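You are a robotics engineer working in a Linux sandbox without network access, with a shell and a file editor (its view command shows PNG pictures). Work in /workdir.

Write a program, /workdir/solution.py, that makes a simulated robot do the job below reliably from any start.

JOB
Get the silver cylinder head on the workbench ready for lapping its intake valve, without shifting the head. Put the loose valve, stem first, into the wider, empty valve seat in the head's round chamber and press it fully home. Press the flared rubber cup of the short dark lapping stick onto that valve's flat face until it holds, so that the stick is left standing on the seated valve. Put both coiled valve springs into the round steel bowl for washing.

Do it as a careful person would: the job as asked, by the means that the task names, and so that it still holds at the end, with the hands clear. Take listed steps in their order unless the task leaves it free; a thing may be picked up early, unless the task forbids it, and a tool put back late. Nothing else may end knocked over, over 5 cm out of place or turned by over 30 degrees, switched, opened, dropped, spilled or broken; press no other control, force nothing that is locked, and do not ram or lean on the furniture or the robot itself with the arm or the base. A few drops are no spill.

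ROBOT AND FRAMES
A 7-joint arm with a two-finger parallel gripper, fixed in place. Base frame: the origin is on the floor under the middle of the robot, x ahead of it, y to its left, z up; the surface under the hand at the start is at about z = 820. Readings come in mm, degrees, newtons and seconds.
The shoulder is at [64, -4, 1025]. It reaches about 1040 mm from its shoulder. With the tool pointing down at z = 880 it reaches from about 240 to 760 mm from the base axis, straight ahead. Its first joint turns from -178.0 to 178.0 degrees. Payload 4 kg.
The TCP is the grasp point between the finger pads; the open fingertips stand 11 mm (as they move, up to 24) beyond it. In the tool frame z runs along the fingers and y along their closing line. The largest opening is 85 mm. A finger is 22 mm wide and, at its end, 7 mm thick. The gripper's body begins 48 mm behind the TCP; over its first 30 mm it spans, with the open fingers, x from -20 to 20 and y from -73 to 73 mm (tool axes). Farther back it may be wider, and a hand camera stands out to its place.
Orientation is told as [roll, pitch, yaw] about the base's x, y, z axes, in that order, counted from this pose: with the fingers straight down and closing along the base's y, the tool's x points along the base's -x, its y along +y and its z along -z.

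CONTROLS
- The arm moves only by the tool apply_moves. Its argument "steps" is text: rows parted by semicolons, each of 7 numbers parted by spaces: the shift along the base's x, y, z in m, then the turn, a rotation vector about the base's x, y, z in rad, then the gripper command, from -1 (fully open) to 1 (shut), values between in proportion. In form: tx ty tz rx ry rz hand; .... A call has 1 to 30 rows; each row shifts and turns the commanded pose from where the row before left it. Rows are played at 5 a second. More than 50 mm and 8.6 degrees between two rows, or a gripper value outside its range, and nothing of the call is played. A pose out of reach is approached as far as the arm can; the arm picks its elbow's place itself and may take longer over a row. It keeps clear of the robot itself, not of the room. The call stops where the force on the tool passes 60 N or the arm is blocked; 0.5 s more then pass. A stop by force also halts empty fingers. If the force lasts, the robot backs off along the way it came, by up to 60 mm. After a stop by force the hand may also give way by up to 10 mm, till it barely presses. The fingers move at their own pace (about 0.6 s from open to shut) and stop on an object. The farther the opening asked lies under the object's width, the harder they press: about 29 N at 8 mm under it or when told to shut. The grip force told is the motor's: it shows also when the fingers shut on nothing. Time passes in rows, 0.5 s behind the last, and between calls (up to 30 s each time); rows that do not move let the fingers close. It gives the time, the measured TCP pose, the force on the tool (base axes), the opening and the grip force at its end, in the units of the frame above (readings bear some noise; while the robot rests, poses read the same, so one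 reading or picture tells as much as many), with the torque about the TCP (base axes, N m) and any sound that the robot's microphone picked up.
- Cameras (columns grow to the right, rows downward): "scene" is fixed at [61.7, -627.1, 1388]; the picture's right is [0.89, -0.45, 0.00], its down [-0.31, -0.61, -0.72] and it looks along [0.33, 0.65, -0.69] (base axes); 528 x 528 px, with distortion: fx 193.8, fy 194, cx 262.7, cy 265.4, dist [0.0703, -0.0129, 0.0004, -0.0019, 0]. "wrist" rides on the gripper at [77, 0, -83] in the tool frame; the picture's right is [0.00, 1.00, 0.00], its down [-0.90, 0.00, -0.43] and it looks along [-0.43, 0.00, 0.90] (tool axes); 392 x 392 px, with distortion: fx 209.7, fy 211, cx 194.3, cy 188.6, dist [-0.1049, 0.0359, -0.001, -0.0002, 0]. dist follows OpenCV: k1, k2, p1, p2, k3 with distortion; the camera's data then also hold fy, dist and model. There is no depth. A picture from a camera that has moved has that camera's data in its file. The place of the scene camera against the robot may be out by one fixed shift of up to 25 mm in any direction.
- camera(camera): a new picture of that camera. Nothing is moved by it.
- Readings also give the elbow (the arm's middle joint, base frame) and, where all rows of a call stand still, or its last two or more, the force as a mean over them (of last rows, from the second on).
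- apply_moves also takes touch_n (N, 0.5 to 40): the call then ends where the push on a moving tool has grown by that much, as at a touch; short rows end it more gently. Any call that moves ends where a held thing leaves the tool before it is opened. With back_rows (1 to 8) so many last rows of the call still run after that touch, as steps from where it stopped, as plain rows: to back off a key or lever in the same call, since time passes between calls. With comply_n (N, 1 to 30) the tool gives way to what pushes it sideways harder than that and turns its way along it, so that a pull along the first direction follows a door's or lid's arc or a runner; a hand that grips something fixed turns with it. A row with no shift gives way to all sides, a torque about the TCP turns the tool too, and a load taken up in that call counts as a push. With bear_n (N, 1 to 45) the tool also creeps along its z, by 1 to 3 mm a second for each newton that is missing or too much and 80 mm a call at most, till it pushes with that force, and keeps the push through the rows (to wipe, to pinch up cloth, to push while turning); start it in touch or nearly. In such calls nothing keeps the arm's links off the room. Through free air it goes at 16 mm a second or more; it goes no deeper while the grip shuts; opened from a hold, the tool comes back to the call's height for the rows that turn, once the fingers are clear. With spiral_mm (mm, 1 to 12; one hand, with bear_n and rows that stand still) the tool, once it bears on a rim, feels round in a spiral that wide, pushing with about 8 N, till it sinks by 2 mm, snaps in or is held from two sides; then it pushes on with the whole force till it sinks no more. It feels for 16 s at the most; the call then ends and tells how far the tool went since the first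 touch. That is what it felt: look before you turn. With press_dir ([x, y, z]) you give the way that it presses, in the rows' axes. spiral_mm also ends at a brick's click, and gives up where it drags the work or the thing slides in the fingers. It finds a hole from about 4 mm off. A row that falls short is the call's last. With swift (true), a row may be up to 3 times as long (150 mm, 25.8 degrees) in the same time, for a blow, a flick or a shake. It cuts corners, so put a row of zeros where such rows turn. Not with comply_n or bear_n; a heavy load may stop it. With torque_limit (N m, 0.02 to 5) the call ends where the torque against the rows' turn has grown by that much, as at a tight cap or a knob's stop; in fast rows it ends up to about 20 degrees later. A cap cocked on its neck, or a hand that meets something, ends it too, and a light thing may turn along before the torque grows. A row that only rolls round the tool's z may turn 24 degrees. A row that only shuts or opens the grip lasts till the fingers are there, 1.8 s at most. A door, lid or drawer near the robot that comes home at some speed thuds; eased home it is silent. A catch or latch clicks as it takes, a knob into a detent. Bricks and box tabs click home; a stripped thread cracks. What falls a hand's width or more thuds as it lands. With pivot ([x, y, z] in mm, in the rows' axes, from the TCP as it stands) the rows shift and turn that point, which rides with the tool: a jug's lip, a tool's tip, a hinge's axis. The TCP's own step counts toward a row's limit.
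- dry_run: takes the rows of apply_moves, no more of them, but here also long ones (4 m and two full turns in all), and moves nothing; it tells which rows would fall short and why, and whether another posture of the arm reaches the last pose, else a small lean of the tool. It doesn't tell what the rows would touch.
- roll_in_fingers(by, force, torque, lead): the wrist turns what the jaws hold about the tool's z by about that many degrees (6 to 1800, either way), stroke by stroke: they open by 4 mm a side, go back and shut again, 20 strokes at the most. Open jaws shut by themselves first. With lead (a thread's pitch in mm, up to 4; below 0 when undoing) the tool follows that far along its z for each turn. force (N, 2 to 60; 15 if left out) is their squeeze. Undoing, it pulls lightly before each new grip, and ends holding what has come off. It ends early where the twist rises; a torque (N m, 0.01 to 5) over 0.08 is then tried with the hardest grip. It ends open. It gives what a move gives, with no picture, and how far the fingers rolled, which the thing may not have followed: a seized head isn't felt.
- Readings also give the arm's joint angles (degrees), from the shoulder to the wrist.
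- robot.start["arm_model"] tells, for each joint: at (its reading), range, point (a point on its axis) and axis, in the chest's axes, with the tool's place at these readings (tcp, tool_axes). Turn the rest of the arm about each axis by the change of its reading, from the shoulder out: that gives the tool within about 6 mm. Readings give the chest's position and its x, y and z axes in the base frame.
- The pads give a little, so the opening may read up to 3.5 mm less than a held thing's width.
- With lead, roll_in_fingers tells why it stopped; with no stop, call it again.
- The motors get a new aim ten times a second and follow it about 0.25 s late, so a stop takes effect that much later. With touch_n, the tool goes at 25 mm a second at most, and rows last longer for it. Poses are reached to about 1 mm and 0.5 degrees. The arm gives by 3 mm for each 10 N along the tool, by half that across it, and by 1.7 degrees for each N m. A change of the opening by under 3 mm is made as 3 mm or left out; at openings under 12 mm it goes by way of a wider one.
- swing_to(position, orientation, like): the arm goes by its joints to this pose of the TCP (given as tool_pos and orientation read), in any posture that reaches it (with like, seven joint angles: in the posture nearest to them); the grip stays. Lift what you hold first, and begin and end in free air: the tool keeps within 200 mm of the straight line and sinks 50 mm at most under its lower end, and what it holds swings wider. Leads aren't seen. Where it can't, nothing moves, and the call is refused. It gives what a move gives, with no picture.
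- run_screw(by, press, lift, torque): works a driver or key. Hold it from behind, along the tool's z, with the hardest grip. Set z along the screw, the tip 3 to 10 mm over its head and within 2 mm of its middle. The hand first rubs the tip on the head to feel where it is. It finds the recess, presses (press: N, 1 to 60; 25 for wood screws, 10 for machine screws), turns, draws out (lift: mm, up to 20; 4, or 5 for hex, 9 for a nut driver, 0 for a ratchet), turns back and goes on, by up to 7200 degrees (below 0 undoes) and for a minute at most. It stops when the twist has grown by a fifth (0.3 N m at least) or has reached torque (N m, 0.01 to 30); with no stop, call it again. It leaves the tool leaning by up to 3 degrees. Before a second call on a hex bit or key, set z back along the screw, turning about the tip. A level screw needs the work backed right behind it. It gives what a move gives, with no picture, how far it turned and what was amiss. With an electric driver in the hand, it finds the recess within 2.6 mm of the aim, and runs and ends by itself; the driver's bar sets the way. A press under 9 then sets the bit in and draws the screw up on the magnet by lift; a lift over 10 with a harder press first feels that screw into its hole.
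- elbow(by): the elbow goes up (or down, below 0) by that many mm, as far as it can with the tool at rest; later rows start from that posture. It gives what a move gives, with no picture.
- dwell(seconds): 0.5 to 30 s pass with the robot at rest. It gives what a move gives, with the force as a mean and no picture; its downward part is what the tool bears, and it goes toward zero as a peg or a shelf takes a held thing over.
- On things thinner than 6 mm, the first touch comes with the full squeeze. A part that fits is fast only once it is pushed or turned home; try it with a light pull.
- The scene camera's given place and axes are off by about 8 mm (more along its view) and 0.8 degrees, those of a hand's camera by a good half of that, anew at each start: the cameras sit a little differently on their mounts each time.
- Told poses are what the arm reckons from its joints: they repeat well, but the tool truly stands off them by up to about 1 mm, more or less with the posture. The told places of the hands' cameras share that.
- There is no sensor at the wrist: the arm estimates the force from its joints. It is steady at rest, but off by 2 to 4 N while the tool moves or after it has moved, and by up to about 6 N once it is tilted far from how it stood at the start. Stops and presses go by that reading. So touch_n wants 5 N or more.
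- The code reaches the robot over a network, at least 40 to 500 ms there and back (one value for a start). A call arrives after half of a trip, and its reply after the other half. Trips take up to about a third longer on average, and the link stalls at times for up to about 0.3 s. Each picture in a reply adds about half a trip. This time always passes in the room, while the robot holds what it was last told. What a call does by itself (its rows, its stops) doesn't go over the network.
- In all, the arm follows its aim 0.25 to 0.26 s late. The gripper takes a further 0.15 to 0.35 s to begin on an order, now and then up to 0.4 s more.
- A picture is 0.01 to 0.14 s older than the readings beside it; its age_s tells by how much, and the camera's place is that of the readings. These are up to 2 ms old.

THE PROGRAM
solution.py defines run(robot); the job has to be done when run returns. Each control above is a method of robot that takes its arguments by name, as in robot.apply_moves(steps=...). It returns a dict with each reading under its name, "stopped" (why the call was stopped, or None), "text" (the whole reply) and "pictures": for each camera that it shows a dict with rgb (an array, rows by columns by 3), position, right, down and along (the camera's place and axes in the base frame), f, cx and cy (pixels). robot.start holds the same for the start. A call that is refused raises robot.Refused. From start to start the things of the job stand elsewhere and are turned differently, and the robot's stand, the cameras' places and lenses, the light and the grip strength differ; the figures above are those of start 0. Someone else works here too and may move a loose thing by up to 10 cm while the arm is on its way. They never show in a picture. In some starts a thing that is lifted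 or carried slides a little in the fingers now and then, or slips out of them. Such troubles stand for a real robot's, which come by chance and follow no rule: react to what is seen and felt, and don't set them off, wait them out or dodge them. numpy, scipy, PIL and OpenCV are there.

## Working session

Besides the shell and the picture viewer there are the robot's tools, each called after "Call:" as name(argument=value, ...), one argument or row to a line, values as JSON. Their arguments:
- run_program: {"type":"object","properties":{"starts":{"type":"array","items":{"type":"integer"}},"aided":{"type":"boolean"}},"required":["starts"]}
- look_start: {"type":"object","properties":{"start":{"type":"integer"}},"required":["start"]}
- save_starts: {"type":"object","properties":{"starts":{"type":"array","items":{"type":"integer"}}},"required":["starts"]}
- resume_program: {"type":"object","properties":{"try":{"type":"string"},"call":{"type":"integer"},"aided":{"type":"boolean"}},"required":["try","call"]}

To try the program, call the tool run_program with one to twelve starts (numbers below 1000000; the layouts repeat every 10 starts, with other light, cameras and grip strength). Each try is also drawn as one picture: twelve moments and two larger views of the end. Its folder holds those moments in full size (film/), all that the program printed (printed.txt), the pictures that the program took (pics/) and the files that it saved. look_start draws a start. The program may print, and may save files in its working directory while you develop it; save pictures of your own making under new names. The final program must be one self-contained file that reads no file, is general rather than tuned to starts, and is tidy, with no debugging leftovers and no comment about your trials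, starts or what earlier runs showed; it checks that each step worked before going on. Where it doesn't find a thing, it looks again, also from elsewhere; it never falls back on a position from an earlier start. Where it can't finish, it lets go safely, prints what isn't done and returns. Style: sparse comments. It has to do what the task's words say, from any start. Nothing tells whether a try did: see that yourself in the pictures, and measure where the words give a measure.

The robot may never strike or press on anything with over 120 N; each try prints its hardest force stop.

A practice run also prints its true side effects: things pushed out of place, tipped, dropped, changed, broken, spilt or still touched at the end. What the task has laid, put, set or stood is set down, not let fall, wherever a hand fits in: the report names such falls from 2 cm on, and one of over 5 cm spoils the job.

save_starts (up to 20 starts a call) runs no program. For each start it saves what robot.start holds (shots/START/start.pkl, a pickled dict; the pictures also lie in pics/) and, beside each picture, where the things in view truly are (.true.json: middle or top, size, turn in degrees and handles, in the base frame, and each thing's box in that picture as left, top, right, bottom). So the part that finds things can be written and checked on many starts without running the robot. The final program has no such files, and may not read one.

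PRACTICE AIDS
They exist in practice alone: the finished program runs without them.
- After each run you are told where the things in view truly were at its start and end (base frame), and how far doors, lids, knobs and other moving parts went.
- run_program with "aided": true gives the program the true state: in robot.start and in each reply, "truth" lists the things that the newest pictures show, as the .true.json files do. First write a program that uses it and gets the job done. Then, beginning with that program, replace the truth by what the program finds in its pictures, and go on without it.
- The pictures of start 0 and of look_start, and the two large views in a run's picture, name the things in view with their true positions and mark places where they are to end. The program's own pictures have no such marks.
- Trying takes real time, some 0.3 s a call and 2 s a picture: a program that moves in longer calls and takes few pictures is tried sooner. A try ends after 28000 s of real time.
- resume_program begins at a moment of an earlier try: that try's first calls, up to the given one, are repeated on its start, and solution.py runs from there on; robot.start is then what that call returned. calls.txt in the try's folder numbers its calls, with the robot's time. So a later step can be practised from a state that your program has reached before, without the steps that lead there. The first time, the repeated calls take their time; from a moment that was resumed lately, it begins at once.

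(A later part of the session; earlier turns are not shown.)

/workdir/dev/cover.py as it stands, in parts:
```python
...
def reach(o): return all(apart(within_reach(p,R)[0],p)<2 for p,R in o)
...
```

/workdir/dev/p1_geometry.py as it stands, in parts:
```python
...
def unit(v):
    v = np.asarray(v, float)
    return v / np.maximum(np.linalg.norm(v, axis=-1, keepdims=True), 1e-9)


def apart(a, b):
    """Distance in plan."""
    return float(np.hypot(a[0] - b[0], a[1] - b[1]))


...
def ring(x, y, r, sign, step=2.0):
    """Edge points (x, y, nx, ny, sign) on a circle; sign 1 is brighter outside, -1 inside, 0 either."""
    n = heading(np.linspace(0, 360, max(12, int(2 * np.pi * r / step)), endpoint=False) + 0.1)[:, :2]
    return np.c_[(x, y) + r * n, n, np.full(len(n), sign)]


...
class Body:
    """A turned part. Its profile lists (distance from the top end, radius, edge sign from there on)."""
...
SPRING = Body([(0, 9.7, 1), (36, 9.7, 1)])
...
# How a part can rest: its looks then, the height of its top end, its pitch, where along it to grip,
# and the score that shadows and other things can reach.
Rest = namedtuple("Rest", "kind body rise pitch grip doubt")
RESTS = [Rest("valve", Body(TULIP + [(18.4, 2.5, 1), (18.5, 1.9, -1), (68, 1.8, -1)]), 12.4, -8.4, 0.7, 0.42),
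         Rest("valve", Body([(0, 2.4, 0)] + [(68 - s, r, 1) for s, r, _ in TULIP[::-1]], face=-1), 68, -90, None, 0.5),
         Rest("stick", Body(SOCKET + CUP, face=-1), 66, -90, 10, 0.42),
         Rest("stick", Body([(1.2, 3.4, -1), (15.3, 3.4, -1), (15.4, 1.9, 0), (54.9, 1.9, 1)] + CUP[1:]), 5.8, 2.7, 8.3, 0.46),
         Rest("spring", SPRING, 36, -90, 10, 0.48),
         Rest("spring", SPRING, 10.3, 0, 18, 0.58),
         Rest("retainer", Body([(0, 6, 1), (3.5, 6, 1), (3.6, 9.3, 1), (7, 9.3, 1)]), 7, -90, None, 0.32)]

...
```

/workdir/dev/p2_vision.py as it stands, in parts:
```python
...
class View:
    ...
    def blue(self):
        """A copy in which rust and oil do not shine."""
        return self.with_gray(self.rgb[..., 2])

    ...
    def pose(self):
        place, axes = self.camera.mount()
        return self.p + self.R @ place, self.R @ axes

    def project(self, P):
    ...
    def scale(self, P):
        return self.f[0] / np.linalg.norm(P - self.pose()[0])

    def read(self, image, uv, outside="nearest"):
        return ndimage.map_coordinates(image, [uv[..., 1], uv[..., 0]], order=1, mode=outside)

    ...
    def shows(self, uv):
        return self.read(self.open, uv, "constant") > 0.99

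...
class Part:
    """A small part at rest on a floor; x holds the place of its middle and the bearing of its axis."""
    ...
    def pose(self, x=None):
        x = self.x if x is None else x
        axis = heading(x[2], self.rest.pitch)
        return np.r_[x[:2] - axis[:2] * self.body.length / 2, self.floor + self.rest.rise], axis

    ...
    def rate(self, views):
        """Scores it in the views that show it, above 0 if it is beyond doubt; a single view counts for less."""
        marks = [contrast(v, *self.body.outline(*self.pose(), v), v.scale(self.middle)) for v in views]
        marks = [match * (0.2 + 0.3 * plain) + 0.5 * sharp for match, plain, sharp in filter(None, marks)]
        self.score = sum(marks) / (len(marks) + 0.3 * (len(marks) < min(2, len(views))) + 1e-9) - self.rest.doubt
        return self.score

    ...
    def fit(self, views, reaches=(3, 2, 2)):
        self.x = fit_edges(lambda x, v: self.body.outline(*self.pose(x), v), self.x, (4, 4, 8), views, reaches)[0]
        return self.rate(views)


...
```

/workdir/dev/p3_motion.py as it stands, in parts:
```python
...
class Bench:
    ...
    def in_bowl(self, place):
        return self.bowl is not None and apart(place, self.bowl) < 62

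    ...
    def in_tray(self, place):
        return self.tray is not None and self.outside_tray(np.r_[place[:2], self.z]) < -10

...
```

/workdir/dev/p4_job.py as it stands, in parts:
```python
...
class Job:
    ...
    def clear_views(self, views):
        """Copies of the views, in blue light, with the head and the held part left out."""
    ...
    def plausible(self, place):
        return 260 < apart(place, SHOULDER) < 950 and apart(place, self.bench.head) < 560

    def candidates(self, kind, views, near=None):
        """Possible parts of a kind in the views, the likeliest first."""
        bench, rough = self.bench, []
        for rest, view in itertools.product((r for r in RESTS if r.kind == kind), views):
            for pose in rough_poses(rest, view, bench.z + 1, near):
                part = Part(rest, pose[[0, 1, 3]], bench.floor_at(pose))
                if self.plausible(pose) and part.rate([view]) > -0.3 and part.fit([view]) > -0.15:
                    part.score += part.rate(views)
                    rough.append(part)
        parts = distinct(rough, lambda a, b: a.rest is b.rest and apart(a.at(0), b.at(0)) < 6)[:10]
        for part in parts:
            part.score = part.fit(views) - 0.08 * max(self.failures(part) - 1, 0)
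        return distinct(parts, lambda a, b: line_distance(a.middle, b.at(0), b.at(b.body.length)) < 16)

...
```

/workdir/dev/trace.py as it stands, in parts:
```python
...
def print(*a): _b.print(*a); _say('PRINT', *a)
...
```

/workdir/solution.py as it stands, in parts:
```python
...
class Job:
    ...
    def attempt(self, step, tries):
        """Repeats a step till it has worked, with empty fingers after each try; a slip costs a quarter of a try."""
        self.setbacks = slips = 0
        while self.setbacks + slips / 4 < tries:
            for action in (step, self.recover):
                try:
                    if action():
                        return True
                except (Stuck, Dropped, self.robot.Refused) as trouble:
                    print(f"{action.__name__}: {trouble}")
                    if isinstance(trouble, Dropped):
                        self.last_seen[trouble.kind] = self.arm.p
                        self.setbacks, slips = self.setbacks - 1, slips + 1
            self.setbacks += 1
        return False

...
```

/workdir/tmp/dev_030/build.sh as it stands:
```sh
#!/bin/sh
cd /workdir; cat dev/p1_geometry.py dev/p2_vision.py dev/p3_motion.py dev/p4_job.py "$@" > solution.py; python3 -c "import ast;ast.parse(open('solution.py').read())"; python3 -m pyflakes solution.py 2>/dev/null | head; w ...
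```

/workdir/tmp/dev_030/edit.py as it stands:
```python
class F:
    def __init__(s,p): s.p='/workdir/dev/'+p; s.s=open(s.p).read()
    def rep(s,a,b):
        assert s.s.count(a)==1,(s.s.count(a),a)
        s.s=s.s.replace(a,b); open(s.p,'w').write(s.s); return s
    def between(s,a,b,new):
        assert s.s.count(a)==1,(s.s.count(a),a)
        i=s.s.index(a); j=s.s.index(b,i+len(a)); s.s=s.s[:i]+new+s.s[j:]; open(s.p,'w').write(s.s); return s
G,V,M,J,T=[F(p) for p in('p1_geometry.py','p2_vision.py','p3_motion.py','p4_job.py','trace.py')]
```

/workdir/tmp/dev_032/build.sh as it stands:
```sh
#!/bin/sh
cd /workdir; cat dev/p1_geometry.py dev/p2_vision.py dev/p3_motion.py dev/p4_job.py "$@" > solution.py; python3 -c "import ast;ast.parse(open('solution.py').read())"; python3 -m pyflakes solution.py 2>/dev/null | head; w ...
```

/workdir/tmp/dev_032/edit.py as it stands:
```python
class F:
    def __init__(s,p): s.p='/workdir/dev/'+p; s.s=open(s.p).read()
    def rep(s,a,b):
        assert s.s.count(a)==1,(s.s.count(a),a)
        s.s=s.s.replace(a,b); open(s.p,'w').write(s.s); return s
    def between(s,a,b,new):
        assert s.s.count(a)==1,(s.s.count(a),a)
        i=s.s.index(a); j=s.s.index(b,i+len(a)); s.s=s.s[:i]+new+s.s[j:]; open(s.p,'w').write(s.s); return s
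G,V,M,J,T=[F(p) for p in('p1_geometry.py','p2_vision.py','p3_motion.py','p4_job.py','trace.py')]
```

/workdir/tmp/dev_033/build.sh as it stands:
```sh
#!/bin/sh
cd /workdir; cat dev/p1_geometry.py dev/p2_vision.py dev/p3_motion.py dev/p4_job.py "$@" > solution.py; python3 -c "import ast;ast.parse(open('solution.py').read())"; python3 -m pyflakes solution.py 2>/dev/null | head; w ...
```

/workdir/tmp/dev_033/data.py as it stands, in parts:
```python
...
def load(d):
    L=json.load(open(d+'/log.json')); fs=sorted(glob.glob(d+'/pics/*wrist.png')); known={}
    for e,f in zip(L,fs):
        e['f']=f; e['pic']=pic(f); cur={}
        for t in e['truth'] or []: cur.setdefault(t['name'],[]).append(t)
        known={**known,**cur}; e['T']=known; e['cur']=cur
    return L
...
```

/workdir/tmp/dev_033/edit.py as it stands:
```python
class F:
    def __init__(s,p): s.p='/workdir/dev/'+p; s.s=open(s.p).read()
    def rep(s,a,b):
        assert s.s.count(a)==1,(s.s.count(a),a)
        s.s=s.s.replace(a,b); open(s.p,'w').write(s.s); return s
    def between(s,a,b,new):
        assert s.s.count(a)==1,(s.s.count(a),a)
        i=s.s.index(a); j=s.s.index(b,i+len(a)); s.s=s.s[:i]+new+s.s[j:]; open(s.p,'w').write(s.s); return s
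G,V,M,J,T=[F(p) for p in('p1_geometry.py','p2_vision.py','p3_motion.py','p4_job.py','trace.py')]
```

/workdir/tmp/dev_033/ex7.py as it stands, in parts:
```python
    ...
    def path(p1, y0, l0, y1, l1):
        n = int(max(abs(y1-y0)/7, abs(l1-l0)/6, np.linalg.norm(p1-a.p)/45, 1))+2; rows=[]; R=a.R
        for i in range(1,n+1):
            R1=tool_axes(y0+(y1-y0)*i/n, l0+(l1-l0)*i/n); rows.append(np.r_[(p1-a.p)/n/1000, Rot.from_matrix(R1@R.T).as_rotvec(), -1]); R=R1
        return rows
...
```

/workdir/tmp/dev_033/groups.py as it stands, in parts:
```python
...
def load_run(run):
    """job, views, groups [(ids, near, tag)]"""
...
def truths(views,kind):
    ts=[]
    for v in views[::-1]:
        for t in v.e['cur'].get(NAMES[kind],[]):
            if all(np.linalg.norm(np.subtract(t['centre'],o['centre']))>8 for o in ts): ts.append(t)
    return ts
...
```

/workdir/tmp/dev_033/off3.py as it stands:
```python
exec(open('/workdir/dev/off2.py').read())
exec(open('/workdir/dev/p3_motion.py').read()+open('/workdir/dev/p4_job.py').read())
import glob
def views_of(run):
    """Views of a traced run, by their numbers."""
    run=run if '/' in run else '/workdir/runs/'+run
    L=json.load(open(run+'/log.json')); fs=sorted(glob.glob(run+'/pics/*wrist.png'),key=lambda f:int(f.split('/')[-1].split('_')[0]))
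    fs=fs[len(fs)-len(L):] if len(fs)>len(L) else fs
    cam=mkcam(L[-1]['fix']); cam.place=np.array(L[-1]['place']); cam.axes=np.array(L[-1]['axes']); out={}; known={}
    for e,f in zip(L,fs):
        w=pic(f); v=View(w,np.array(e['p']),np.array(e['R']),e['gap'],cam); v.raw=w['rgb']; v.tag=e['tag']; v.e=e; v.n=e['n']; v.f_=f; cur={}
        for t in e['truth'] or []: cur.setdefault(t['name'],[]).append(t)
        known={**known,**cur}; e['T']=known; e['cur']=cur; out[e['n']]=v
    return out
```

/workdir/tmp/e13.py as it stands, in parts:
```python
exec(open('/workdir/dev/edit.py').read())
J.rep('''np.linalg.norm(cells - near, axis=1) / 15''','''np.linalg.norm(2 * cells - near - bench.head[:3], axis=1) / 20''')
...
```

View /workdir/tmp/a.png

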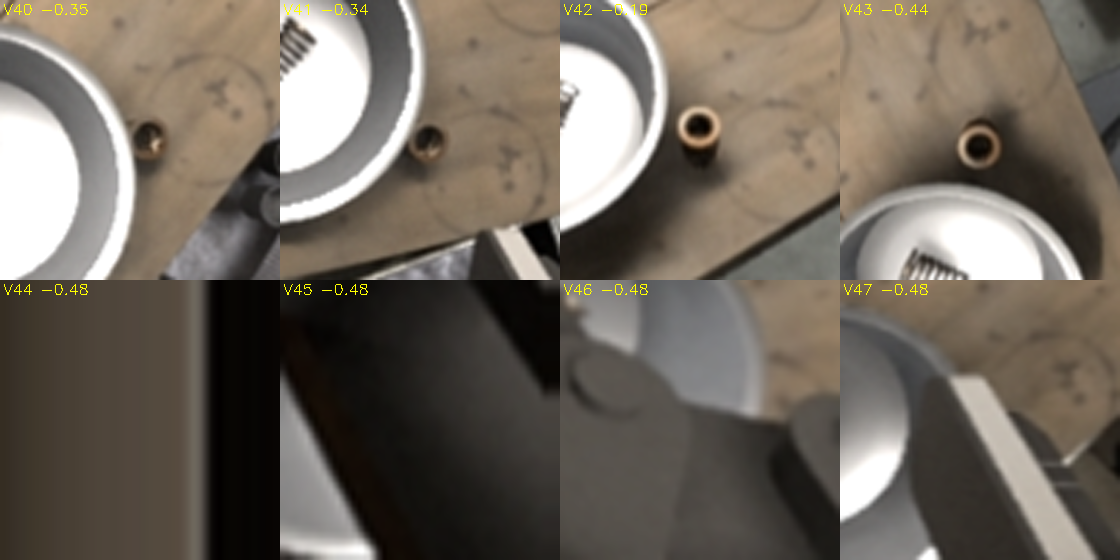

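```bash
cd /workdir && cat dev/groups.py; python3 - <<'EOF'
import json,glob,numpy as np,collections
cnt=collections.Counter(); N=0
for d in sorted(glob.glob('/workdir/runs/*')):
    try: L=json.load(open(d+'/log.json'))
    except Exception: continue
    if not any(e.get('truth') for e in L): continue
    N+=1
    first={}; 
    for e in L:
        if e.get('held') and e['held'][0]=='spring': break
        for t in e.get('truth') or []:
            if t['name']=='valve spring':
                c=np.array(t['centre']); 
                first.setdefault('s',[])
                if not any(np.linalg.norm(c-q)<5 for q in first['s']): first['s'].append(c)
    if len(first.get('s',[]))>2: print(d[-14:],[q.tolist() for q in first['s']])
print(N)
EOF
```

```text
exec(open('/workdir/dev/off3.py').read())
import re,os,pickle
cal2=json.load(open('/workdir/tmp/cal2.json'))
NAMES={'valve':'intake valve','stick':'lapping stick','spring':'valve spring'}
def load_run(run):
    """job, views, groups [(ids, near, tag)]"""
    Vs=views_of(run); job=Job.__new__(Job); b=job.bench=Bench([0,0,3000]); L=list(Vs.values())
    if run in cal2: L[0].camera.fix=np.array(cal2[run]['fix']); b.head=np.array(cal2[run]['head'])
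    else: b.head=np.array(L[10].e['head'])
    b.z=b.head[2]-90; job.arm=types.SimpleNamespace(held=None,camera=L[0].camera)
    T={}
    for v in L[:12]: T={**v.e['T'],**T}
    b.bowl=np.r_[T['steel wash bowl'][0]['centre'][:2],b.z+59,0]
    t=T['steel valve tray'][0]; b.tray=np.r_[t['centre'][:2],b.z+44,t['yaw']]
    groups={}
    for l in open('/workdir/runs/'+run+'/trace.txt'):
        m=re.search(r'candidates (\w+) \[([V\d, ]+)\] (\[[^\]]*\] )?->',l) or re.search(r'(?:GROUP|AGAIN) (\w+) \[([V\d, ]+)\]( \[[^\]]*\])?',l)
        if m:
            ids=tuple(int(a[1:]) for a in m[2].split(', '))
            if max(ids)>len(Vs) or any(Vs[i].e['held'] for i in ids): continue
            groups[ids]=None if not m[3] else np.array(m[3].strip('[] ').split(),float)[:3]
    return job,Vs,groups
def truths(views,kind):
    ts=[]
    for v in views[::-1]:
        for t in v.e['cur'].get(NAMES[kind],[]):
            if all(np.linalg.norm(np.subtract(t['centre'],o['centre']))>8 for o in ts): ts.append(t)
    return ts
TRACED=sorted(os.path.basename(r) for r in glob.glob('/workdir/runs/0*') if os.path.exists(r+'/trace.txt') and os.path.basename(r)>'019')
uns/016_start0 [[390.0, -620.0, 840.0], [378.0, -585.0, 840.0], [390.0, -620.0, 923.0], [301.0, -152.0, 911.0], [302.0, -151.0, 842.0], [378.0, -584.0, 921.0], [316.0, -190.0, 923.0], [316.0, -192.0, 842.0]]
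uns/016_start3 [[750.0, -57.0, 840.0], [716.0, -40.0, 840.0], [769.0, -11.0, 840.0], [770.0, -5.0, 840.0], [769.0, -8.0, 923.0], [459.0, 144.0, 925.0], [458.0, 144.0, 842.0]]
ns/017_start21 [[714.0, -92.0, 840.0], [681.0, -76.0, 840.0], [715.0, -93.0, 923.0], [374.0, 30.0, 923.0], [374.0, 30.0, 842.0], [682.0, -76.0, 923.0], [414.0, 11.0, 924.0], [413.0, 11.0, 842.0]]
ns/017_start22 [[714.0, -92.0, 840.0], [681.0, -76.0, 840.0], [714.0, -91.0, 916.0], [376.0, 119.0, 916.0], [376.0, 119.0, 842.0], [656.0, -31.0, 840.0], [655.0, -30.0, 922.0], [415.0, 101.0, 923.0], [414.0, 101.0, 842.0]]
ns/017_start24 [[390.0, -570.0, 840.0], [378.0, -535.0, 840.0], [391.0, -569.0, 924.0], [311.0, -144.0, 924.0], [311.0, -144.0, 842.0], [379.0, -535.0, 922.0], [325.0, -184.0, 923.0], [325.0, -182.0, 842.0]]
ns/017_start25 [[390.0, -570.0, 840.0], [378.0, -535.0, 840.0], [390.0, -569.0, 923.0], [272.0, -212.0, 923.0], [272.0, -212.0, 842.0], [378.0, -536.0, 910.0], [286.0, -253.0, 910.0], [287.0, -254.0, 843.0]]
ns/017_start26 [[390.0, -570.0, 840.0], [378.0, -535.0, 840.0], [390.0, -571.0, 923.0], [324.0, -149.0, 922.0], [325.0, -149.0, 842.0], [430.0, -544.0, 840.0], [429.0, -541.0, 924.0], [338.0, -188.0, 924.0], [339.0, -187.0, 842.0]]
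ns/017_start27 [[390.0, -620.0, 840.0], [378.0, -585.0, 840.0], [389.0, -621.0, 923.0], [278.0, -277.0, 925.0], [277.0, -277.0, 842.0], [378.0, -586.0, 923.0], [292.0, -317.0, 925.0], [292.0, -318.0, 842.0]]
ns/017_start29 [[714.0, -92.0, 840.0], [681.0, -76.0, 840.0], [714.0, -92.0, 924.0], [277.0, 124.0, 922.0], [278.0, 124.0, 842.0], [733.0, -80.0, 840.0], [733.0, -80.0, 923.0], [317.0, 106.0, 923.0], [317.0, 106.0, 842.0]]
ns/017_start33 [[750.0, -57.0, 840.0], [716.0, -40.0, 840.0], [664.0, -6.0, 840.0], [749.0, -57.0, 923.0], [420.0, 159.0, 922.0], [421.0, 159.0, 842.0], [665.0, -7.0, 922.0], [461.0, 140.0, 922.0], [460.0, 140.0, 842.0]]
ns/020_start41 [[714.0, -92.0, 840.0], [681.0, -76.0, 840.0], [696.0, -49.0, 840.0]]
ns/020_start43 [[750.0, -57.0, 840.0], [716.0, -40.0, 840.0], [767.0, -12.0, 840.0]]
ns/021_start42 [[714.0, -92.0, 840.0], [681.0, -76.0, 840.0], [302.0, 65.0, 830.0]]
ns/021_start44 [[390.0, -570.0, 840.0], [378.0, -535.0, 840.0], [237.0, -90.0, 830.0]]
ns/021_start45 [[390.0, -570.0, 840.0], [378.0, -535.0, 840.0], [216.0, -175.0, 838.0]]
ns/022_start53 [[750.0, -57.0, 840.0], [716.0, -40.0, 840.0], [744.0, 13.0, 840.0]]
ns/022_start56 [[390.0, -570.0, 840.0], [378.0, -535.0, 840.0], [374.0, -505.0, 840.0]]
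ns/022_start58 [[390.0, -570.0, 840.0], [378.0, -535.0, 840.0], [442.0, -540.0, 840.0]]
ns/023_start70 [[390.0, -620.0, 840.0], [378.0, -585.0, 840.0], [399.0, -529.0, 832.0], [417.0, -630.0, 840.0], [394.0, -529.0, 832.0], [389.0, -528.0, 832.0]]
ns/023_start71 [[714.0, -92.0, 840.0], [681.0, -76.0, 840.0], [719.0, -93.0, 840.0]]
ns/023_start74 [[390.0, -570.0, 840.0], [378.0, -535.0, 840.0], [419.0, -578.0, 832.0]]
ns/023_start75 [[390.0, -570.0, 840.0], [378.0, -535.0, 840.0], [360.0, -477.0, 840.0], [419.0, -519.0, 832.0], [365.0, -508.0, 840.0]]
ns/023_start79 [[714.0, -92.0, 840.0], [681.0, -76.0, 840.0], [643.0, -57.0, 840.0], [633.0, -60.0, 840.0]]
s/024_start113 [[750.0, -57.0, 840.0], [716.0, -40.0, 840.0], [722.0, 3.0, 840.0]]
s/026_start150 [[390.0, -620.0, 840.0], [378.0, -585.0, 840.0], [408.0, -258.0, 830.0]]
s/026_start152 [[714.0, -92.0, 840.0], [681.0, -76.0, 840.0], [710.0, -37.0, 840.0]]
s/026_start157 [[390.0, -620.0, 840.0], [378.0, -585.0, 840.0], [426.0, -564.0, 840.0]]
s/028_start165 [[390.0, -570.0, 840.0], [378.0, -535.0, 840.0], [419.0, -580.0, 840.0]]
s/028_start167 [[390.0, -620.0, 840.0], [378.0, -585.0, 840.0], [437.0, -596.0, 840.0]]
s/030_start173 [[750.0, -57.0, 840.0], [716.0, -40.0, 840.0], [459.0, 161.0, 842.0]]
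s/030_start210 [[390.0, -620.0, 840.0], [378.0, -585.0, 840.0], [442.0, -590.0, 840.0], [307.0, -174.0, 834.0]]
s/030_start213 [[750.0, -57.0, 840.0], [716.0, -40.0, 840.0], [757.0, -9.0, 840.0]]
s/030_start214 [[390.0, -570.0, 840.0], [378.0, -535.0, 840.0], [335.0, -174.0, 842.0]]
s/030_start215 [[390.0, -570.0, 840.0], [378.0, -535.0, 840.0], [303.0, -213.0, 834.0]]
s/030_start216 [[390.0, -570.0, 840.0], [378.0, -535.0, 840.0], [370.0, -372.0, 838.0]]
s/030_start217 [[390.0, -620.0, 840.0], [378.0, -585.0, 840.0], [294.0, -315.0, 842.0]]
s/030_start219 [[714.0, -92.0, 840.0], [681.0, -76.0, 840.0], [615.0, -33.0, 840.0]]
s/031_start211 [[714.0, -92.0, 840.0], [681.0, -76.0, 840.0], [413.0, 21.0, 842.0]]
s/031_start212 [[714.0, -92.0, 840.0], [681.0, -76.0, 840.0], [506.0, 55.0, 838.0]]
s/031_start213 [[750.0, -57.0, 840.0], [716.0, -40.0, 840.0], [735.0, -2.0, 840.0]]
s/031_start216 [[390.0, -570.0, 840.0], [378.0, -535.0, 840.0], [365.0, -317.0, 838.0]]
s/031_start219 [[714.0, -92.0, 840.0], [681.0, -76.0, 840.0], [628.0, -48.0, 840.0]]
s/031_start220 [[390.0, -620.0, 840.0], [378.0, -585.0, 840.0], [371.0, -524.0, 840.0]]
s/031_start221 [[714.0, -92.0, 840.0], [681.0, -76.0, 840.0], [413.0, 21.0, 842.0]]
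s/031_start222 [[714.0, -92.0, 840.0], [681.0, -76.0, 840.0], [548.0, 23.0, 838.0]]
s/031_start224 [[390.0, -570.0, 840.0], [378.0, -535.0, 840.0], [375.0, -508.0, 840.0]]
s/033_start254 [[390.0, -570.0, 840.0], [378.0, -535.0, 840.0], [427.0, -519.0, 840.0]]
s/033_start255 [[390.0, -570.0, 840.0], [378.0, -535.0, 840.0], [436.0, -520.0, 840.0]]
s/033_start256 [[390.0, -570.0, 840.0], [378.0, -535.0, 840.0], [442.0, -580.0, 840.0]]
s/034_start270 [[390.0, -620.0, 840.0], [378.0, -585.0, 840.0], [310.0, -171.0, 834.0]]
s/034_start272 [[714.0, -92.0, 840.0], [681.0, -76.0, 840.0], [629.0, -52.0, 840.0]]
s/034_start274 [[390.0, -570.0, 840.0], [378.0, -535.0, 840.0], [362.0, -397.0, 883.0]]
s/034_start275 [[390.0, -570.0, 840.0], [378.0, -535.0, 840.0], [348.0, -436.0, 840.0]]
s/034_start276 [[390.0, -570.0, 840.0], [378.0, -535.0, 840.0], [364.0, -433.0, 840.0]]
s/034_start277 [[390.0, -620.0, 840.0], [378.0, -585.0, 840.0], [404.0, -583.0, 832.0]]
s/034_start279 [[714.0, -92.0, 840.0], [681.0, -76.0, 840.0], [729.0, -38.0, 840.0], [589.0, -24.0, 840.0]]
s/035_start280 [[390.0, -620.0, 840.0], [378.0, -585.0, 840.0], [356.0, -579.0, 832.0], [379.0, -624.0, 832.0]]
s/035_start281 [[714.0, -92.0, 840.0], [681.0, -76.0, 840.0], [625.0, 22.0, 832.0], [702.0, -30.0, 832.0]]
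s/035_start283 [[750.0, -57.0, 840.0], [716.0, -40.0, 840.0], [657.0, 5.0, 832.0], [701.0, -26.0, 832.0]]
s/035_start284 [[390.0, -570.0, 840.0], [378.0, -535.0, 840.0], [429.0, -506.0, 832.0], [443.0, -573.0, 832.0]]
s/035_start287 [[390.0, -620.0, 840.0], [378.0, -585.0, 840.0], [421.0, -508.0, 832.0], [352.0, -481.0, 842.0]]
s/035_start289 [[714.0, -92.0, 840.0], [681.0, -76.0, 840.0], [653.0, 28.0, 840.0], [750.0, -86.0, 832.0]]
s/036_start283 [[750.0, -57.0, 840.0], [716.0, -40.0, 840.0], [729.0, -62.0, 832.0], [765.0, -31.0, 832.0], [725.0, 11.0, 832.0]]
s/036_start287 [[390.0, -620.0, 840.0], [378.0, -585.0, 840.0], [422.0, -507.0, 832.0], [380.0, -559.0, 832.0]]
s/036_start290 [[390.0, -620.0, 840.0], [378.0, -585.0, 840.0], [352.0, -535.0, 832.0], [419.0, -489.0, 832.0]]
s/036_start291 [[714.0, -92.0, 840.0], [681.0, -76.0, 840.0], [714.0, -25.0, 840.0], [724.0, -93.0, 832.0], [634.0, -35.0, 832.0]]
s/036_start294 [[390.0, -570.0, 840.0], [378.0, -535.0, 840.0], [362.0, -453.0, 832.0], [381.0, -478.0, 832.0]]
s/036_start296 [[390.0, -570.0, 840.0], [378.0, -535.0, 840.0], [438.0, -465.0, 832.0], [400.0, -424.0, 832.0]]
154
```

```bash
cd /workdir && dev/build.sh >/dev/null && cat dev/off3.py | head -30; cat > dev/ring.py <<'EOF'
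exec(open('/workdir/dev/groups.py').read())
import sys
cands={'old':RESTS[4]}
for r in (5.2,6.0):
    cands['a%.1f'%r]=Rest("spring", Body([(0, r, 1), (0.1, 9.7, 0), (3,9.7,1),(36, 9.7, 1)], face=1), 36, -90, 10, 0.48)
    cands['b%.1f'%r]=Rest("spring", Body([(0, r, 1), (0.1, 9.7, 0),(36, 9.7, 0)], face=1), 36, -90, 10, 0.48)
for run,c in [('021_start45',(216,-175)),('030_start216',(370,-372)),('031_start212',(506,55)),('031_start216',(365,-317)),('031_start222',(548,23)),('036_start287',(231,-367))]:
    job,Vs,g=load_run(run); print(run); n=0
    for v in Vs.values():
        ts=[t for t in v.e['cur'].get('valve spring',[]) if apart(t['centre'],c)<3 and t['centre'][2]<840]
        if not ts or v.e['held'] or not v.shows(v.project(np.r_[c,850.][None]))[0] or v.scale(np.r_[c,850.])<0.55: continue
        if v.e['fix']: v.camera.fix=np.array(v.e['fix'])
        out=[]
        for k,r in cands.items():
            p=Part(r,[*c,0],job.bench.z); s=p.fit([v.blue()]); out.append('%s %.2f(%.1f)'%(k,s,apart(p.middle,c)))
        e=v.pose()[0]-np.r_[c,850.]; print('  V%d %.2f obl%2.0f'%(v.n,v.scale(np.r_[c,850.]),np.degrees(np.arccos(unit(e)[2]))),' '.join(out)); n+=1
        if n>=6: break
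EOF
python3 dev/ring.py
```

```text
exec(open('/workdir/dev/off2.py').read())
exec(open('/workdir/dev/p3_motion.py').read()+open('/workdir/dev/p4_job.py').read())
import glob
def views_of(run):
    """Views of a traced run, by their numbers."""
    run=run if '/' in run else '/workdir/runs/'+run
    L=json.load(open(run+'/log.json')); fs=sorted(glob.glob(run+'/pics/*wrist.png'),key=lambda f:int(f.split('/')[-1].split('_')[0]))
    fs=fs[len(fs)-len(L):] if len(fs)>len(L) else fs
    cam=mkcam(L[-1]['fix']); cam.place=np.array(L[-1]['place']); cam.axes=np.array(L[-1]['axes']); out={}; known={}
    for e,f in zip(L,fs):
        w=pic(f); v=View(w,np.array(e['p']),np.array(e['R']),e['gap'],cam); v.raw=w['rgb']; v.tag=e['tag']; v.e=e; v.n=e['n']; v.f_=f; cur={}
        for t in e['truth'] or []: cur.setdefault(t['name'],[]).append(t)
        known={**known,**cur}; e['T']=known; e['cur']=cur; out[e['n']]=v
    return out
021_start45
  V88 0.76 obl20 old -0.23(0.7) a5.2 -0.49(0.7) b5.2 -0.48(0.8) a6.0 -0.49(0.7) b6.0 -0.48(0.8)
  V89 0.78 obl15 old -0.26(0.7) a5.2 -0.44(0.6) b5.2 -0.48(0.8) a6.0 -0.44(0.6) b6.0 -0.48(0.8)
  V90 0.94 obl10 old -0.38(0.7) a5.2 -0.49(1.0) b5.2 -0.48(1.0) a6.0 -0.49(1.0) b6.0 -0.48(1.0)
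  V91 0.93 obl12 old -0.23(1.5) a5.2 -0.22(1.3) b5.2 -0.48(0.6) a6.0 -0.22(1.3) b6.0 -0.48(0.6)
  V92 0.70 obl43 old -0.04(1.6) a5.2 -0.06(1.5) b5.2 -0.48(1.4) a6.0 -0.06(1.5) b6.0 -0.48(1.4)
  V93 0.78 obl35 old 0.17(0.1) a5.2 0.12(0.1) b5.2 -0.48(0.1) a6.0 0.12(0.1) b6.0 -0.48(0.1)
030_start216
  V54 0.59 obl34 old -0.12(2.2) a5.2 0.12(0.9) b5.2 -0.48(0.9) a6.0 0.12(0.9) b6.0 -0.48(0.9)
  V55 0.57 obl35 old -0.12(1.3) a5.2 0.14(0.5) b5.2 -0.48(0.5) a6.0 0.14(0.5) b6.0 -0.48(0.5)
  V56 0.63 obl23 old -0.26(1.4) a5.2 -0.02(1.3) b5.2 -0.48(1.2) a6.0 -0.02(1.3) b6.0 -0.48(1.2)
  V57 0.72 obl10 old -0.24(1.4) a5.2 -0.17(1.4) b5.2 -0.48(3.3) a6.0 -0.17(1.4) b6.0 -0.48(3.3)
  V58 0.61 obl27 old -0.22(1.3) a5.2 -0.05(1.3) b5.2 -0.48(1.3) a6.0 -0.05(1.3) b6.0 -0.48(1.3)
  V59 0.59 obl37 old -0.07(3.4) a5.2 -0.26(3.3) b5.2 -0.48(3.3) a6.0 -0.26(3.3) b6.0 -0.48(3.3)
031_start212
  V44 0.66 obl22 old 0.01(0.6) a5.2 0.11(0.6) b5.2 -0.48(0.7) a6.0 0.11(0.6) b6.0 -0.48(0.7)
  V45 0.65 obl23 old -0.01(1.3) a5.2 0.12(1.2) b5.2 -0.48(1.3) a6.0 0.12(1.2) b6.0 -0.48(1.3)
  V46 0.63 obl23 old -0.12(1.1) a5.2 0.14(1.1) b5.2 -0.48(1.1) a6.0 0.14(1.1) b6.0 -0.48(1.1)
  V47 0.72 obl10 old -0.11(0.6) a5.2 0.00(0.5) b5.2 -0.48(0.6) a6.0 0.00(0.5) b6.0 -0.48(0.6)
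  V49 0.57 obl12 old 0.20(0.9) a5.2 0.29(0.6) b5.2 -0.48(0.2) a6.0 0.29(0.6) b6.0 -0.48(0.2)
  V53 0.57 obl44 old 0.42(1.0) a5.2 0.41(1.0) b5.2 -0.48(0.9) a6.0 0.41(1.0) b6.0 -0.48(0.9)
031_start216
  V68 0.64 obl26 old 0.11(0.8) a5.2 0.17(0.9) b5.2 -0.48(0.9) a6.0 0.17(0.9) b6.0 -0.48(0.9)
  V69 0.62 obl27 old 0.11(0.9) a5.2 0.21(0.9) b5.2 -0.48(0.9) a6.0 0.21(0.9) b6.0 -0.48(0.9)
  V70 0.63 obl23 old -0.14(2.9) a5.2 0.05(2.9) b5.2 -0.48(2.7) a6.0 0.05(2.9) b6.0 -0.48(2.7)
  V71 0.72 obl10 old -0.13(2.0) a5.2 -0.07(1.4) b5.2 -0.48(1.2) a6.0 -0.07(1.4) b6.0 -0.48(1.2)
  V75 0.57 obl13 old 0.11(3.0) a5.2 0.09(3.0) b5.2 -0.48(3.0) a6.0 0.09(3.0) b6.0 -0.48(3.0)
  V76 0.60 obl35 old 0.41(2.4) a5.2 0.42(2.4) b5.2 -0.48(2.4) a6.0 0.42(2.4) b6.0 -0.48(2.4)
031_start222
  V52 0.60 obl29 old 0.00(0.8) a5.2 0.04(0.7) b5.2 -0.48(0.7) a6.0 0.04(0.7) b6.0 -0.48(0.7)
  V53 0.58 obl30 old -0.03(0.6) a5.2 0.05(0.7) b5.2 -0.48(0.7) a6.0 0.05(0.7) b6.0 -0.48(0.7)
  V54 0.61 obl23 old -0.07(0.9) a5.2 -0.10(1.1) b5.2 -0.48(1.3) a6.0 -0.10(1.1) b6.0 -0.48(1.3)
  V55 0.69 obl10 old -0.04(0.2) a5.2 -0.22(0.5) b5.2 -0.48(0.2) a6.0 -0.22(0.5) b6.0 -0.48(0.2)
  V56 0.57 obl30 old -0.01(1.6) a5.2 0.07(1.6) b5.2 -0.48(1.0) a6.0 0.07(1.6) b6.0 -0.48(1.0)
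  V60 0.60 obl29 old -0.07(0.8) a5.2 -0.02(0.7) b5.2 -0.48(0.7) a6.0 -0.02(0.7) b6.0 -0.48(0.7)
036_start287
  V40 0.67 obl16 old -0.27(1.9) a5.2 -0.57(1.5) b5.2 -0.48(0.1) a6.0 -0.57(1.5) b6.0 -0.48(0.1)
  V41 0.67 obl15 old -0.21(1.4) a5.2 -0.41(0.7) b5.2 -0.48(1.2) a6.0 -0.41(0.7) b6.0 -0.48(1.2)
  V42 0.63 obl22 old -0.17(0.7) a5.2 0.05(0.8) b5.2 -0.48(0.8) a6.0 0.05(0.8) b6.0 -0.48(0.8)
  V43 0.70 obl12 old -0.35(1.3) a5.2 -0.14(1.2) b5.2 -0.48(1.3) a6.0 -0.14(1.2) b6.0 -0.48(1.3)
  V55 0.65 obl19 old -0.29(0.4) a5.2 -0.10(2.3) b5.2 -0.48(2.3) a6.0 -0.10(2.3) b6.0 -0.48(2.3)
  V56 0.70 obl14 old -0.20(1.3) a5.2 -0.05(1.3) b5.2 -0.48(0.3) a6.0 -0.05(1.3) b6.0 -0.48(0.3)
```

```bash
cd /workdir && python3 - <<'EOF'
s=open('dev/ring.py').read()
i=s.index("for r in"); j=s.index("for run,c")
s=s[:i]+'''for r in (5.2,6.0):
    cands['a%.1f'%r]=Rest("spring", Body([(0, r, 1),(0.05, r, 0), (0.1, 9.7, 0), (3,9.7,1),(36, 9.7, 1)], face=1), 36, -90, 10, 0.48)
    cands['b%.1f'%r]=Rest("spring", Body([(0, r, 1),(0.05, r, 0), (0.1, 9.7, 0),(36, 9.7, 0)], face=1), 36, -90, 10, 0.48)
'''+s[j:]
open('dev/ring.py','w').write(s)
EOF
python3 dev/ring.py
```

```text
021_start45
  V88 0.76 obl20 old -0.23(0.7) a5.2 -0.47(0.7) b5.2 -0.43(0.8) a6.0 -0.44(0.7) b6.0 -0.34(0.7)
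  V89 0.78 obl15 old -0.26(0.7) a5.2 -0.35(0.5) b5.2 -0.11(0.8) a6.0 -0.31(0.6) b6.0 -0.04(0.9)
  V90 0.94 obl10 old -0.38(0.7) a5.2 -0.08(1.2) b5.2 0.05(0.4) a6.0 0.03(0.5) b6.0 0.29(0.4)
  V91 0.93 obl12 old -0.23(1.5) a5.2 -0.18(1.4) b5.2 -0.15(0.8) a6.0 -0.07(1.1) b6.0 0.13(0.9)
  V92 0.70 obl43 old -0.04(1.6) a5.2 -0.10(1.3) b5.2 -0.17(1.3) a6.0 -0.08(0.7) b6.0 -0.02(0.7)
  V93 0.78 obl35 old 0.17(0.1) a5.2 0.01(0.3) b5.2 -0.21(0.3) a6.0 0.08(0.4) b6.0 0.00(0.4)
030_start216
  V54 0.59 obl34 old -0.12(2.2) a5.2 0.11(0.8) b5.2 0.15(0.8) a6.0 0.16(1.0) b6.0 0.27(1.0)
  V55 0.57 obl35 old -0.12(1.3) a5.2 0.15(0.5) b5.2 0.18(0.5) a6.0 0.19(0.5) b6.0 0.32(0.5)
  V56 0.63 obl23 old -0.26(1.4) a5.2 0.07(0.6) b5.2 0.28(0.5) a6.0 0.13(1.0) b6.0 0.40(0.9)
  V57 0.72 obl10 old -0.24(1.4) a5.2 -0.11(0.1) b5.2 0.26(0.5) a6.0 0.07(0.9) b6.0 0.39(0.9)
  V58 0.61 obl27 old -0.22(1.3) a5.2 0.05(1.4) b5.2 0.27(1.3) a6.0 0.13(2.1) b6.0 0.43(2.0)
  V59 0.59 obl37 old -0.07(3.4) a5.2 -0.17(1.0) b5.2 -0.03(0.8) a6.0 -0.12(0.4) b6.0 0.10(0.5)
031_start212
  V44 0.66 obl22 old 0.01(0.6) a5.2 0.08(0.9) b5.2 0.06(1.0) a6.0 0.14(0.9) b6.0 0.20(0.9)
  V45 0.65 obl23 old -0.01(1.3) a5.2 0.09(1.4) b5.2 0.03(1.4) a6.0 0.17(0.9) b6.0 0.25(0.9)
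  V46 0.63 obl23 old -0.12(1.1) a5.2 0.16(1.1) b5.2 0.21(1.2) a6.0 0.19(0.7) b6.0 0.26(0.7)
  V47 0.72 obl10 old -0.11(0.6) a5.2 -0.02(0.9) b5.2 -0.03(0.8) a6.0 0.11(0.5) b6.0 0.22(0.4)
  V49 0.57 obl12 old 0.20(0.9) a5.2 0.08(1.0) b5.2 -0.19(0.7) a6.0 0.12(0.8) b6.0 -0.02(0.6)
  V53 0.57 obl44 old 0.42(1.0) a5.2 0.09(0.9) b5.2 -0.65(0.9) a6.0 0.06(0.9) b6.0 -0.61(0.9)
031_start216
  V68 0.64 obl26 old 0.11(0.8) a5.2 0.16(1.3) b5.2 0.14(1.3) a6.0 0.20(0.9) b6.0 0.26(0.9)
  V69 0.62 obl27 old 0.11(0.9) a5.2 0.19(0.8) b5.2 0.14(0.8) a6.0 0.26(0.6) b6.0 0.34(0.6)
  V70 0.63 obl23 old -0.14(2.9) a5.2 0.06(0.6) b5.2 0.30(0.3) a6.0 0.12(1.1) b6.0 0.42(0.9)
  V71 0.72 obl10 old -0.13(2.0) a5.2 0.05(1.2) b5.2 0.24(0.6) a6.0 0.12(1.2) b6.0 0.35(1.2)
  V75 0.57 obl13 old 0.11(3.0) a5.2 -0.12(2.8) b5.2 -0.36(2.8) a6.0 -0.10(1.2) b6.0 -0.18(1.2)
  V76 0.60 obl35 old 0.41(2.4) a5.2 0.15(2.4) b5.2 -0.34(2.4) a6.0 0.16(2.4) b6.0 -0.23(2.4)
031_start222
  V52 0.60 obl29 old 0.00(0.8) a5.2 -0.17(0.7) b5.2 -0.51(0.7) a6.0 -0.16(0.9) b6.0 -0.41(0.9)
  V53 0.58 obl30 old -0.03(0.6) a5.2 -0.19(0.6) b5.2 -0.54(0.6) a6.0 -0.24(0.4) b6.0 -0.58(0.4)
  V54 0.61 obl23 old -0.07(0.9) a5.2 -0.04(2.1) b5.2 0.07(2.2) a6.0 -0.11(2.0) b6.0 -0.08(2.1)
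  V55 0.69 obl10 old -0.04(0.2) a5.2 -0.15(0.4) b5.2 -0.06(0.2) a6.0 -0.03(0.5) b6.0 0.12(0.4)
  V56 0.57 obl30 old -0.01(1.6) a5.2 -0.06(2.4) b5.2 -0.74(0.4) a6.0 -0.09(2.2) b6.0 -0.67(0.3)
  V60 0.60 obl29 old -0.07(0.8) a5.2 -0.20(1.2) b5.2 -0.45(1.2) a6.0 -0.16(1.0) b6.0 -0.33(1.0)
036_start287
  V40 0.67 obl16 old -0.27(1.9) a5.2 -0.38(2.1) b5.2 -0.37(0.1) a6.0 -0.37(1.8) b6.0 -0.21(0.2)
  V41 0.67 obl15 old -0.21(1.4) a5.2 -0.28(1.1) b5.2 0.08(1.3) a6.0 -0.23(1.2) b6.0 0.17(1.3)
  V42 0.63 obl22 old -0.17(0.7) a5.2 0.04(0.5) b5.2 0.11(0.5) a6.0 0.12(0.8) b6.0 0.27(0.8)
  V43 0.70 obl12 old -0.35(1.3) a5.2 -0.05(1.3) b5.2 0.04(1.4) a6.0 0.00(1.0) b6.0 0.19(1.1)
  V55 0.65 obl19 old -0.29(0.4) a5.2 -0.07(0.8) b5.2 0.06(1.3) a6.0 0.01(1.1) b6.0 0.24(1.2)
  V56 0.70 obl14 old -0.20(1.3) a5.2 -0.30(1.1) b5.2 -0.39(0.3) a6.0 -0.20(0.8) b6.0 -0.13(0.7)
```

```bash
cd /workdir && cat > dev/ring2.py <<'EOF'
exec(open('/workdir/dev/groups.py').read())
import sys
k=int(sys.argv[1])
RESTS.append(Rest("hole", Body([(0, 6, 1),(0.05, 6, 0), (0.1, 9.7, 0),(36, 9.7, 0)], face=1), 36, -90, 10, 0.48))
RESTS.append(Rest("both", Body([(0, 6, 1),(0.05, 6, 0), (0.1, 9.7, 0),(3,9.7,1),(36, 9.7, 1)], face=1), 36, -90, 10, 0.48))
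runs=['021_start45','030_start216','031_start212','031_start216','031_start222','036_start287','036_start294','035_start283','034_start275','034_start279','034_start270','034_start272']
for run in runs[k::4]:
    job,Vs,groups=load_run(run); job.failed=[]; n=0
    for ids,near in list(groups.items())[-9:]:
        if near is None or len(ids)!=2: continue
        views=job.clear_views([Vs[i] for i in ids]); sp=truths([Vs[i] for i in ids],'spring'); out=[]
        for kind in ('hole','both'):
          for p in job.candidates(kind,views,near):
            if p.score<-0.05 or job.bench.in_tray(p.middle) or job.bench.in_bowl(p.middle): continue
            ds=min([apart(p.middle,t['centre']) for t in sp]+[999])
            out.append(kind+':'+('S' if ds<5 else 'x')+'%.2f'%p.score)
        print(run[-7:],ids,' '.join(out),flush=True)
EOF
nproc; for k in 0 1 2 3; do python3 dev/ring2.py $k > tmp/r$k.txt 2>&1 & done; wait; cat tmp/r[0-3].txt | awk 'NF>3' | cut -c1-150; cat tmp/r[0-3].txt | wc -l
```

```text
2
tart222 (52, 53) hole:x0.16 hole:x0.12 both:x0.12
tart222 (54, 55) hole:x-0.03
tart222 (56, 57) hole:x0.03 hole:x-0.05
tart222 (60, 61) hole:x0.17 both:x0.14
tart222 (62, 63) hole:x0.01 hole:x-0.04
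tart222 (64, 65) hole:x-0.01
tart222 (73, 74) hole:x-0.01
tart222 (77, 78) hole:x0.02
tart275 (46, 47) hole:x0.04 hole:x0.01 hole:x-0.03
tart275 (51, 52) hole:x0.04 hole:x-0.02 hole:x-0.02
tart275 (53, 54) hole:x-0.00 hole:x-0.03
tart275 (59, 60) hole:x0.04 hole:x-0.03 hole:x-0.04
tart275 (61, 62) hole:x-0.03
tart275 (67, 68) hole:x0.04 hole:x-0.04
tart216 (125, 126) hole:S0.36 hole:x-0.03 both:S0.08
tart216 (128, 129) hole:x0.02
tart216 (130, 131) hole:S0.27 both:S0.02
tart216 (139, 140) hole:S0.38 both:S0.08
tart216 (143, 144) hole:S0.30 both:S0.02
tart216 (149, 150) hole:S0.40 both:S0.08
tart212 (44, 45) hole:S0.23 hole:x0.08 hole:x-0.04 both:S0.16
tart212 (46, 47) hole:S0.21 both:S0.14
tart212 (54, 55) hole:S0.23 hole:x-0.01 both:S0.14
tart294 (117, 118) hole:x0.04 hole:x-0.04 both:x-0.04
tart294 (119, 120) hole:x-0.04
tart294 (123, 124) hole:x-0.02
tart294 (125, 126) hole:x-0.02
tart270 (122, 123) hole:x-0.00
tart270 (128, 129) hole:x-0.04
tart270 (143, 144) hole:x-0.01 hole:x-0.03
tart216 (70, 71) hole:S0.38 hole:x0.02 both:S0.13
tart216 (79, 80) hole:S0.28 hole:x0.14 hole:x-0.05 both:S0.23
tart216 (81, 82) hole:S0.38 both:S0.14
tart216 (90, 91) hole:S0.28 hole:x0.18 both:S0.22
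tart216 (92, 93) hole:S0.40 both:S0.13
tart216 (101, 102) hole:S0.28 hole:x0.08 both:S0.21
tart216 (103, 104) hole:S0.39 hole:x-0.01 both:S0.14
tart216 (112, 113) hole:S0.28 hole:x0.13 hole:x-0.02 both:S0.24
tart216 (114, 115) hole:S0.39 hole:x0.01 both:S0.12
tart283 (103, 104) hole:x0.00 hole:x-0.05
tart283 (107, 108) hole:x-0.02
tart283 (109, 110) hole:x-0.01 hole:x-0.03 both:x-0.05
tart283 (115, 116) hole:x0.14 hole:x0.07 hole:x0.02 hole:x-0.04
tart283 (122, 123) hole:x0.02
tart272 (47, 48) hole:x-0.05
tart272 (55, 56) hole:S0.19 hole:x-0.03 both:S0.19
tart272 (63, 64) hole:S0.11 hole:x0.00 both:S0.19 both:S0.10
78
```

```bash
cd /workdir && python3 - <<'EOF'
exec(open('dev/edit.py').read())
G.rep('''# and the score that shadows and other things can reach.
Rest = namedtuple("Rest", "kind body rise pitch grip doubt")''','''# the score that shadows and other things can reach, and whether it looks so in the tray and the bowl too.
Rest = namedtuple("Rest", "kind body rise pitch grip doubt on_steel", defaults=[True])''')
G.rep('''         Rest("spring", SPRING, 10.3, 0, 18, 0.58),
''','''         Rest("spring", Body([(0, 6, 1), (0.05, 6, 0), (0.1, 9.7, 0), (36, 9.7, 0)], face=1), 36, -90, 10, 0.66, False),
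         Rest("spring", SPRING, 10.3, 0, 18, 0.58),
''')
J.rep('''                if self.plausible(pose) and part.rate([view]) > -0.3 and part.fit([view]) > -0.15:
''','''                possible = self.plausible(pose) and (rest.on_steel or part.floor == bench.z)
                if possible and part.rate([view]) > -0.3 and part.fit([view]) > -0.15:
''')
EOF
dev/build.sh; cat > dev/ring3.py <<'EOF'
exec(open('/workdir/dev/groups.py').read())
import sys
k=int(sys.argv[1])
runs=['036_start287','031_start212','033_start250','033_start251','033_start252','033_start253','033_start254','033_start255','033_start256','033_start257','033_start258','033_start259']
for run in runs[k::2]:
    if not os.path.exists('/workdir/runs/'+run): continue
    job,Vs,groups=load_run(run); job.failed=[]; n=0
    tr=open('/workdir/runs/'+run+'/trace.txt').read()
    for ids,near in list(groups.items()):
        if 'candidates spring [%s'%', '.join('V%d'%i for i in ids[:6]) not in tr and len(ids)<3: continue
        if run[:3]!='033' and not 40<ids[0]<48: continue
        if run[:3]=='033' and len(ids)<3: continue
        views=job.clear_views([Vs[i] for i in ids]); sp=truths([Vs[i] for i in ids],'spring'); out=[]
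        for p in job.candidates('spring',views,near):
            if p.score<-0.2: continue
            ds=min([apart(p.middle,t['centre']) for t in sp]+[999])
            out.append(('' if p.rest.on_steel else 'H')+('S' if ds<8 else 'x')+'%.2f'%p.score)
        print(run[-7:],ids,' '.join(out),flush=True)
EOF
for k in 0 1; do python3 dev/ring3.py $k > tmp/r$k.txt 2>&1 & done; wait; cat tmp/r[01].txt | cut -c1-170
```

```text
1539 solution.py
tart287 (42, 43) S0.25 HS0.10 x-0.06 x-0.12 x-0.18
tart287 (44, 45, 46, 47, 48, 49) S0.08 x-0.07 Hx-0.14 Hx-0.14 x-0.16 x-0.17
tart250 (1, 2, 3, 4, 5, 10) S0.18 S0.15 x-0.02 Hx-0.13 x-0.18
tart252 (1, 2, 3, 4, 9, 10) S0.34 S0.32 x-0.07 x-0.13 x-0.13 Hx-0.18 x-0.20
tart254 (1, 2, 3, 4, 5, 10) S0.23 S0.22 Hx-0.07 x-0.09 x-0.15 Hx-0.18 x-0.19
tart256 (1, 2, 3, 4, 5, 10) S0.23 S0.22 x-0.04 x-0.10 Hx-0.11 Hx-0.12 x-0.16 Hx-0.17
tart258 (1, 2, 3, 4, 5, 10) S0.23 S0.22 Hx-0.07 x-0.12 Hx-0.14 x-0.18
tart212 (41, 42) S0.46 S0.46 x-0.09 x-0.19
tart212 (44, 45) S0.08 x-0.15 x-0.18
tart212 (46, 47) HS0.03 x-0.07 x-0.14 x-0.18
tart251 (1, 2, 3, 4, 5, 10) S0.28 S0.27 x-0.06 x-0.08 x-0.08 x-0.09 x-0.13
tart253 (1, 2, 3, 4, 5, 10) S0.34 S0.30 x0.03 x-0.10 x-0.11 x-0.15
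tart255 (1, 2, 3, 4, 5, 10) S0.23 S0.22 x0.02 x-0.03 Hx-0.08 Hx-0.09 x-0.15 x-0.16
tart257 (1, 2, 3, 4, 5, 10) S0.20 S0.17 x-0.07 x-0.09 Hx-0.13 x-0.16
tart259 (1, 2, 3, 4, 9, 10) S0.32 S0.29 x-0.05 x-0.10 x-0.12 Hx-0.19
```

```bash
cd /workdir && python3 - <<'EOF'
exec(open('dev/edit.py').read())
J.rep('except (Stuck, Dropped, self.robot.Refused) as trouble:','except Exception as trouble:')
EOF
dev/build.sh; python3 - <<'EOF'
import ast,re
s=open('/workdir/solution.py').read(); t=ast.parse(s)
names=set()
for n in ast.walk(t):
    if isinstance(n,(ast.FunctionDef,ast.ClassDef)): names.add(n.name)
    if isinstance(n,ast.Name) and isinstance(n.ctx,ast.Store): names.add(n.id)
    if isinstance(n,ast.Attribute) and isinstance(n.ctx,ast.Store): names.add(n.attr)
    if isinstance(n,ast.alias): names.add(n.asname or n.name)
print([n for n in names if len(re.findall(r'\b'+re.escape(n)+r'\b',s))<2])
for f in ast.walk(t):
    if isinstance(f,ast.FunctionDef):
        st={n.id for n in ast.walk(f) if isinstance(n,ast.Name) and isinstance(n.ctx,ast.Store)}|{a.arg for a in f.args.args}
        ld={n.id for n in ast.walk(f) if isinstance(n,ast.Name) and isinstance(n.ctx,ast.Load)}
        u=st-ld-{'_','self'}
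        if u: print(f.name,u)
for i,l in enumerate(s.split('\n'),1):
    if len(l)>124: print(i,len(l),l.strip()[:70])
EOF
```

```text
1539 solution.py
['run']
282 127 Rest("stick", Body([(1.2, 3.4, -1), (15.3, 3.4, -1), (15.4, 1.9, 0), (
538 125 shares = [np.average(view.gray, weights=mask) for mask, view in masks 
612 125 for s, flip, lean, roll in itertools.product((grip, 30, 43), (0, 180),
1012 127 springs = [p for p in self.candidates("spring", views, pose) if p.scor
1104 134 for part in distinct([p for p in parts if p.score > 0.3 and self.wante
1123 127 changes = [self.arm.view().since(old, self.bench.head[2]) for old in s
1149 131 merit = 1.5 * np.minimum(bare, 70) + np.minimum(safe, 130) - np.linalg
1333 130 spins = (-120, 120, -150, 150, -170, 170, -100, 100) if steep else (wr
1435 129 shades = [view.shade(lines) / np.percentile(view.shade(top), 75) for v
```

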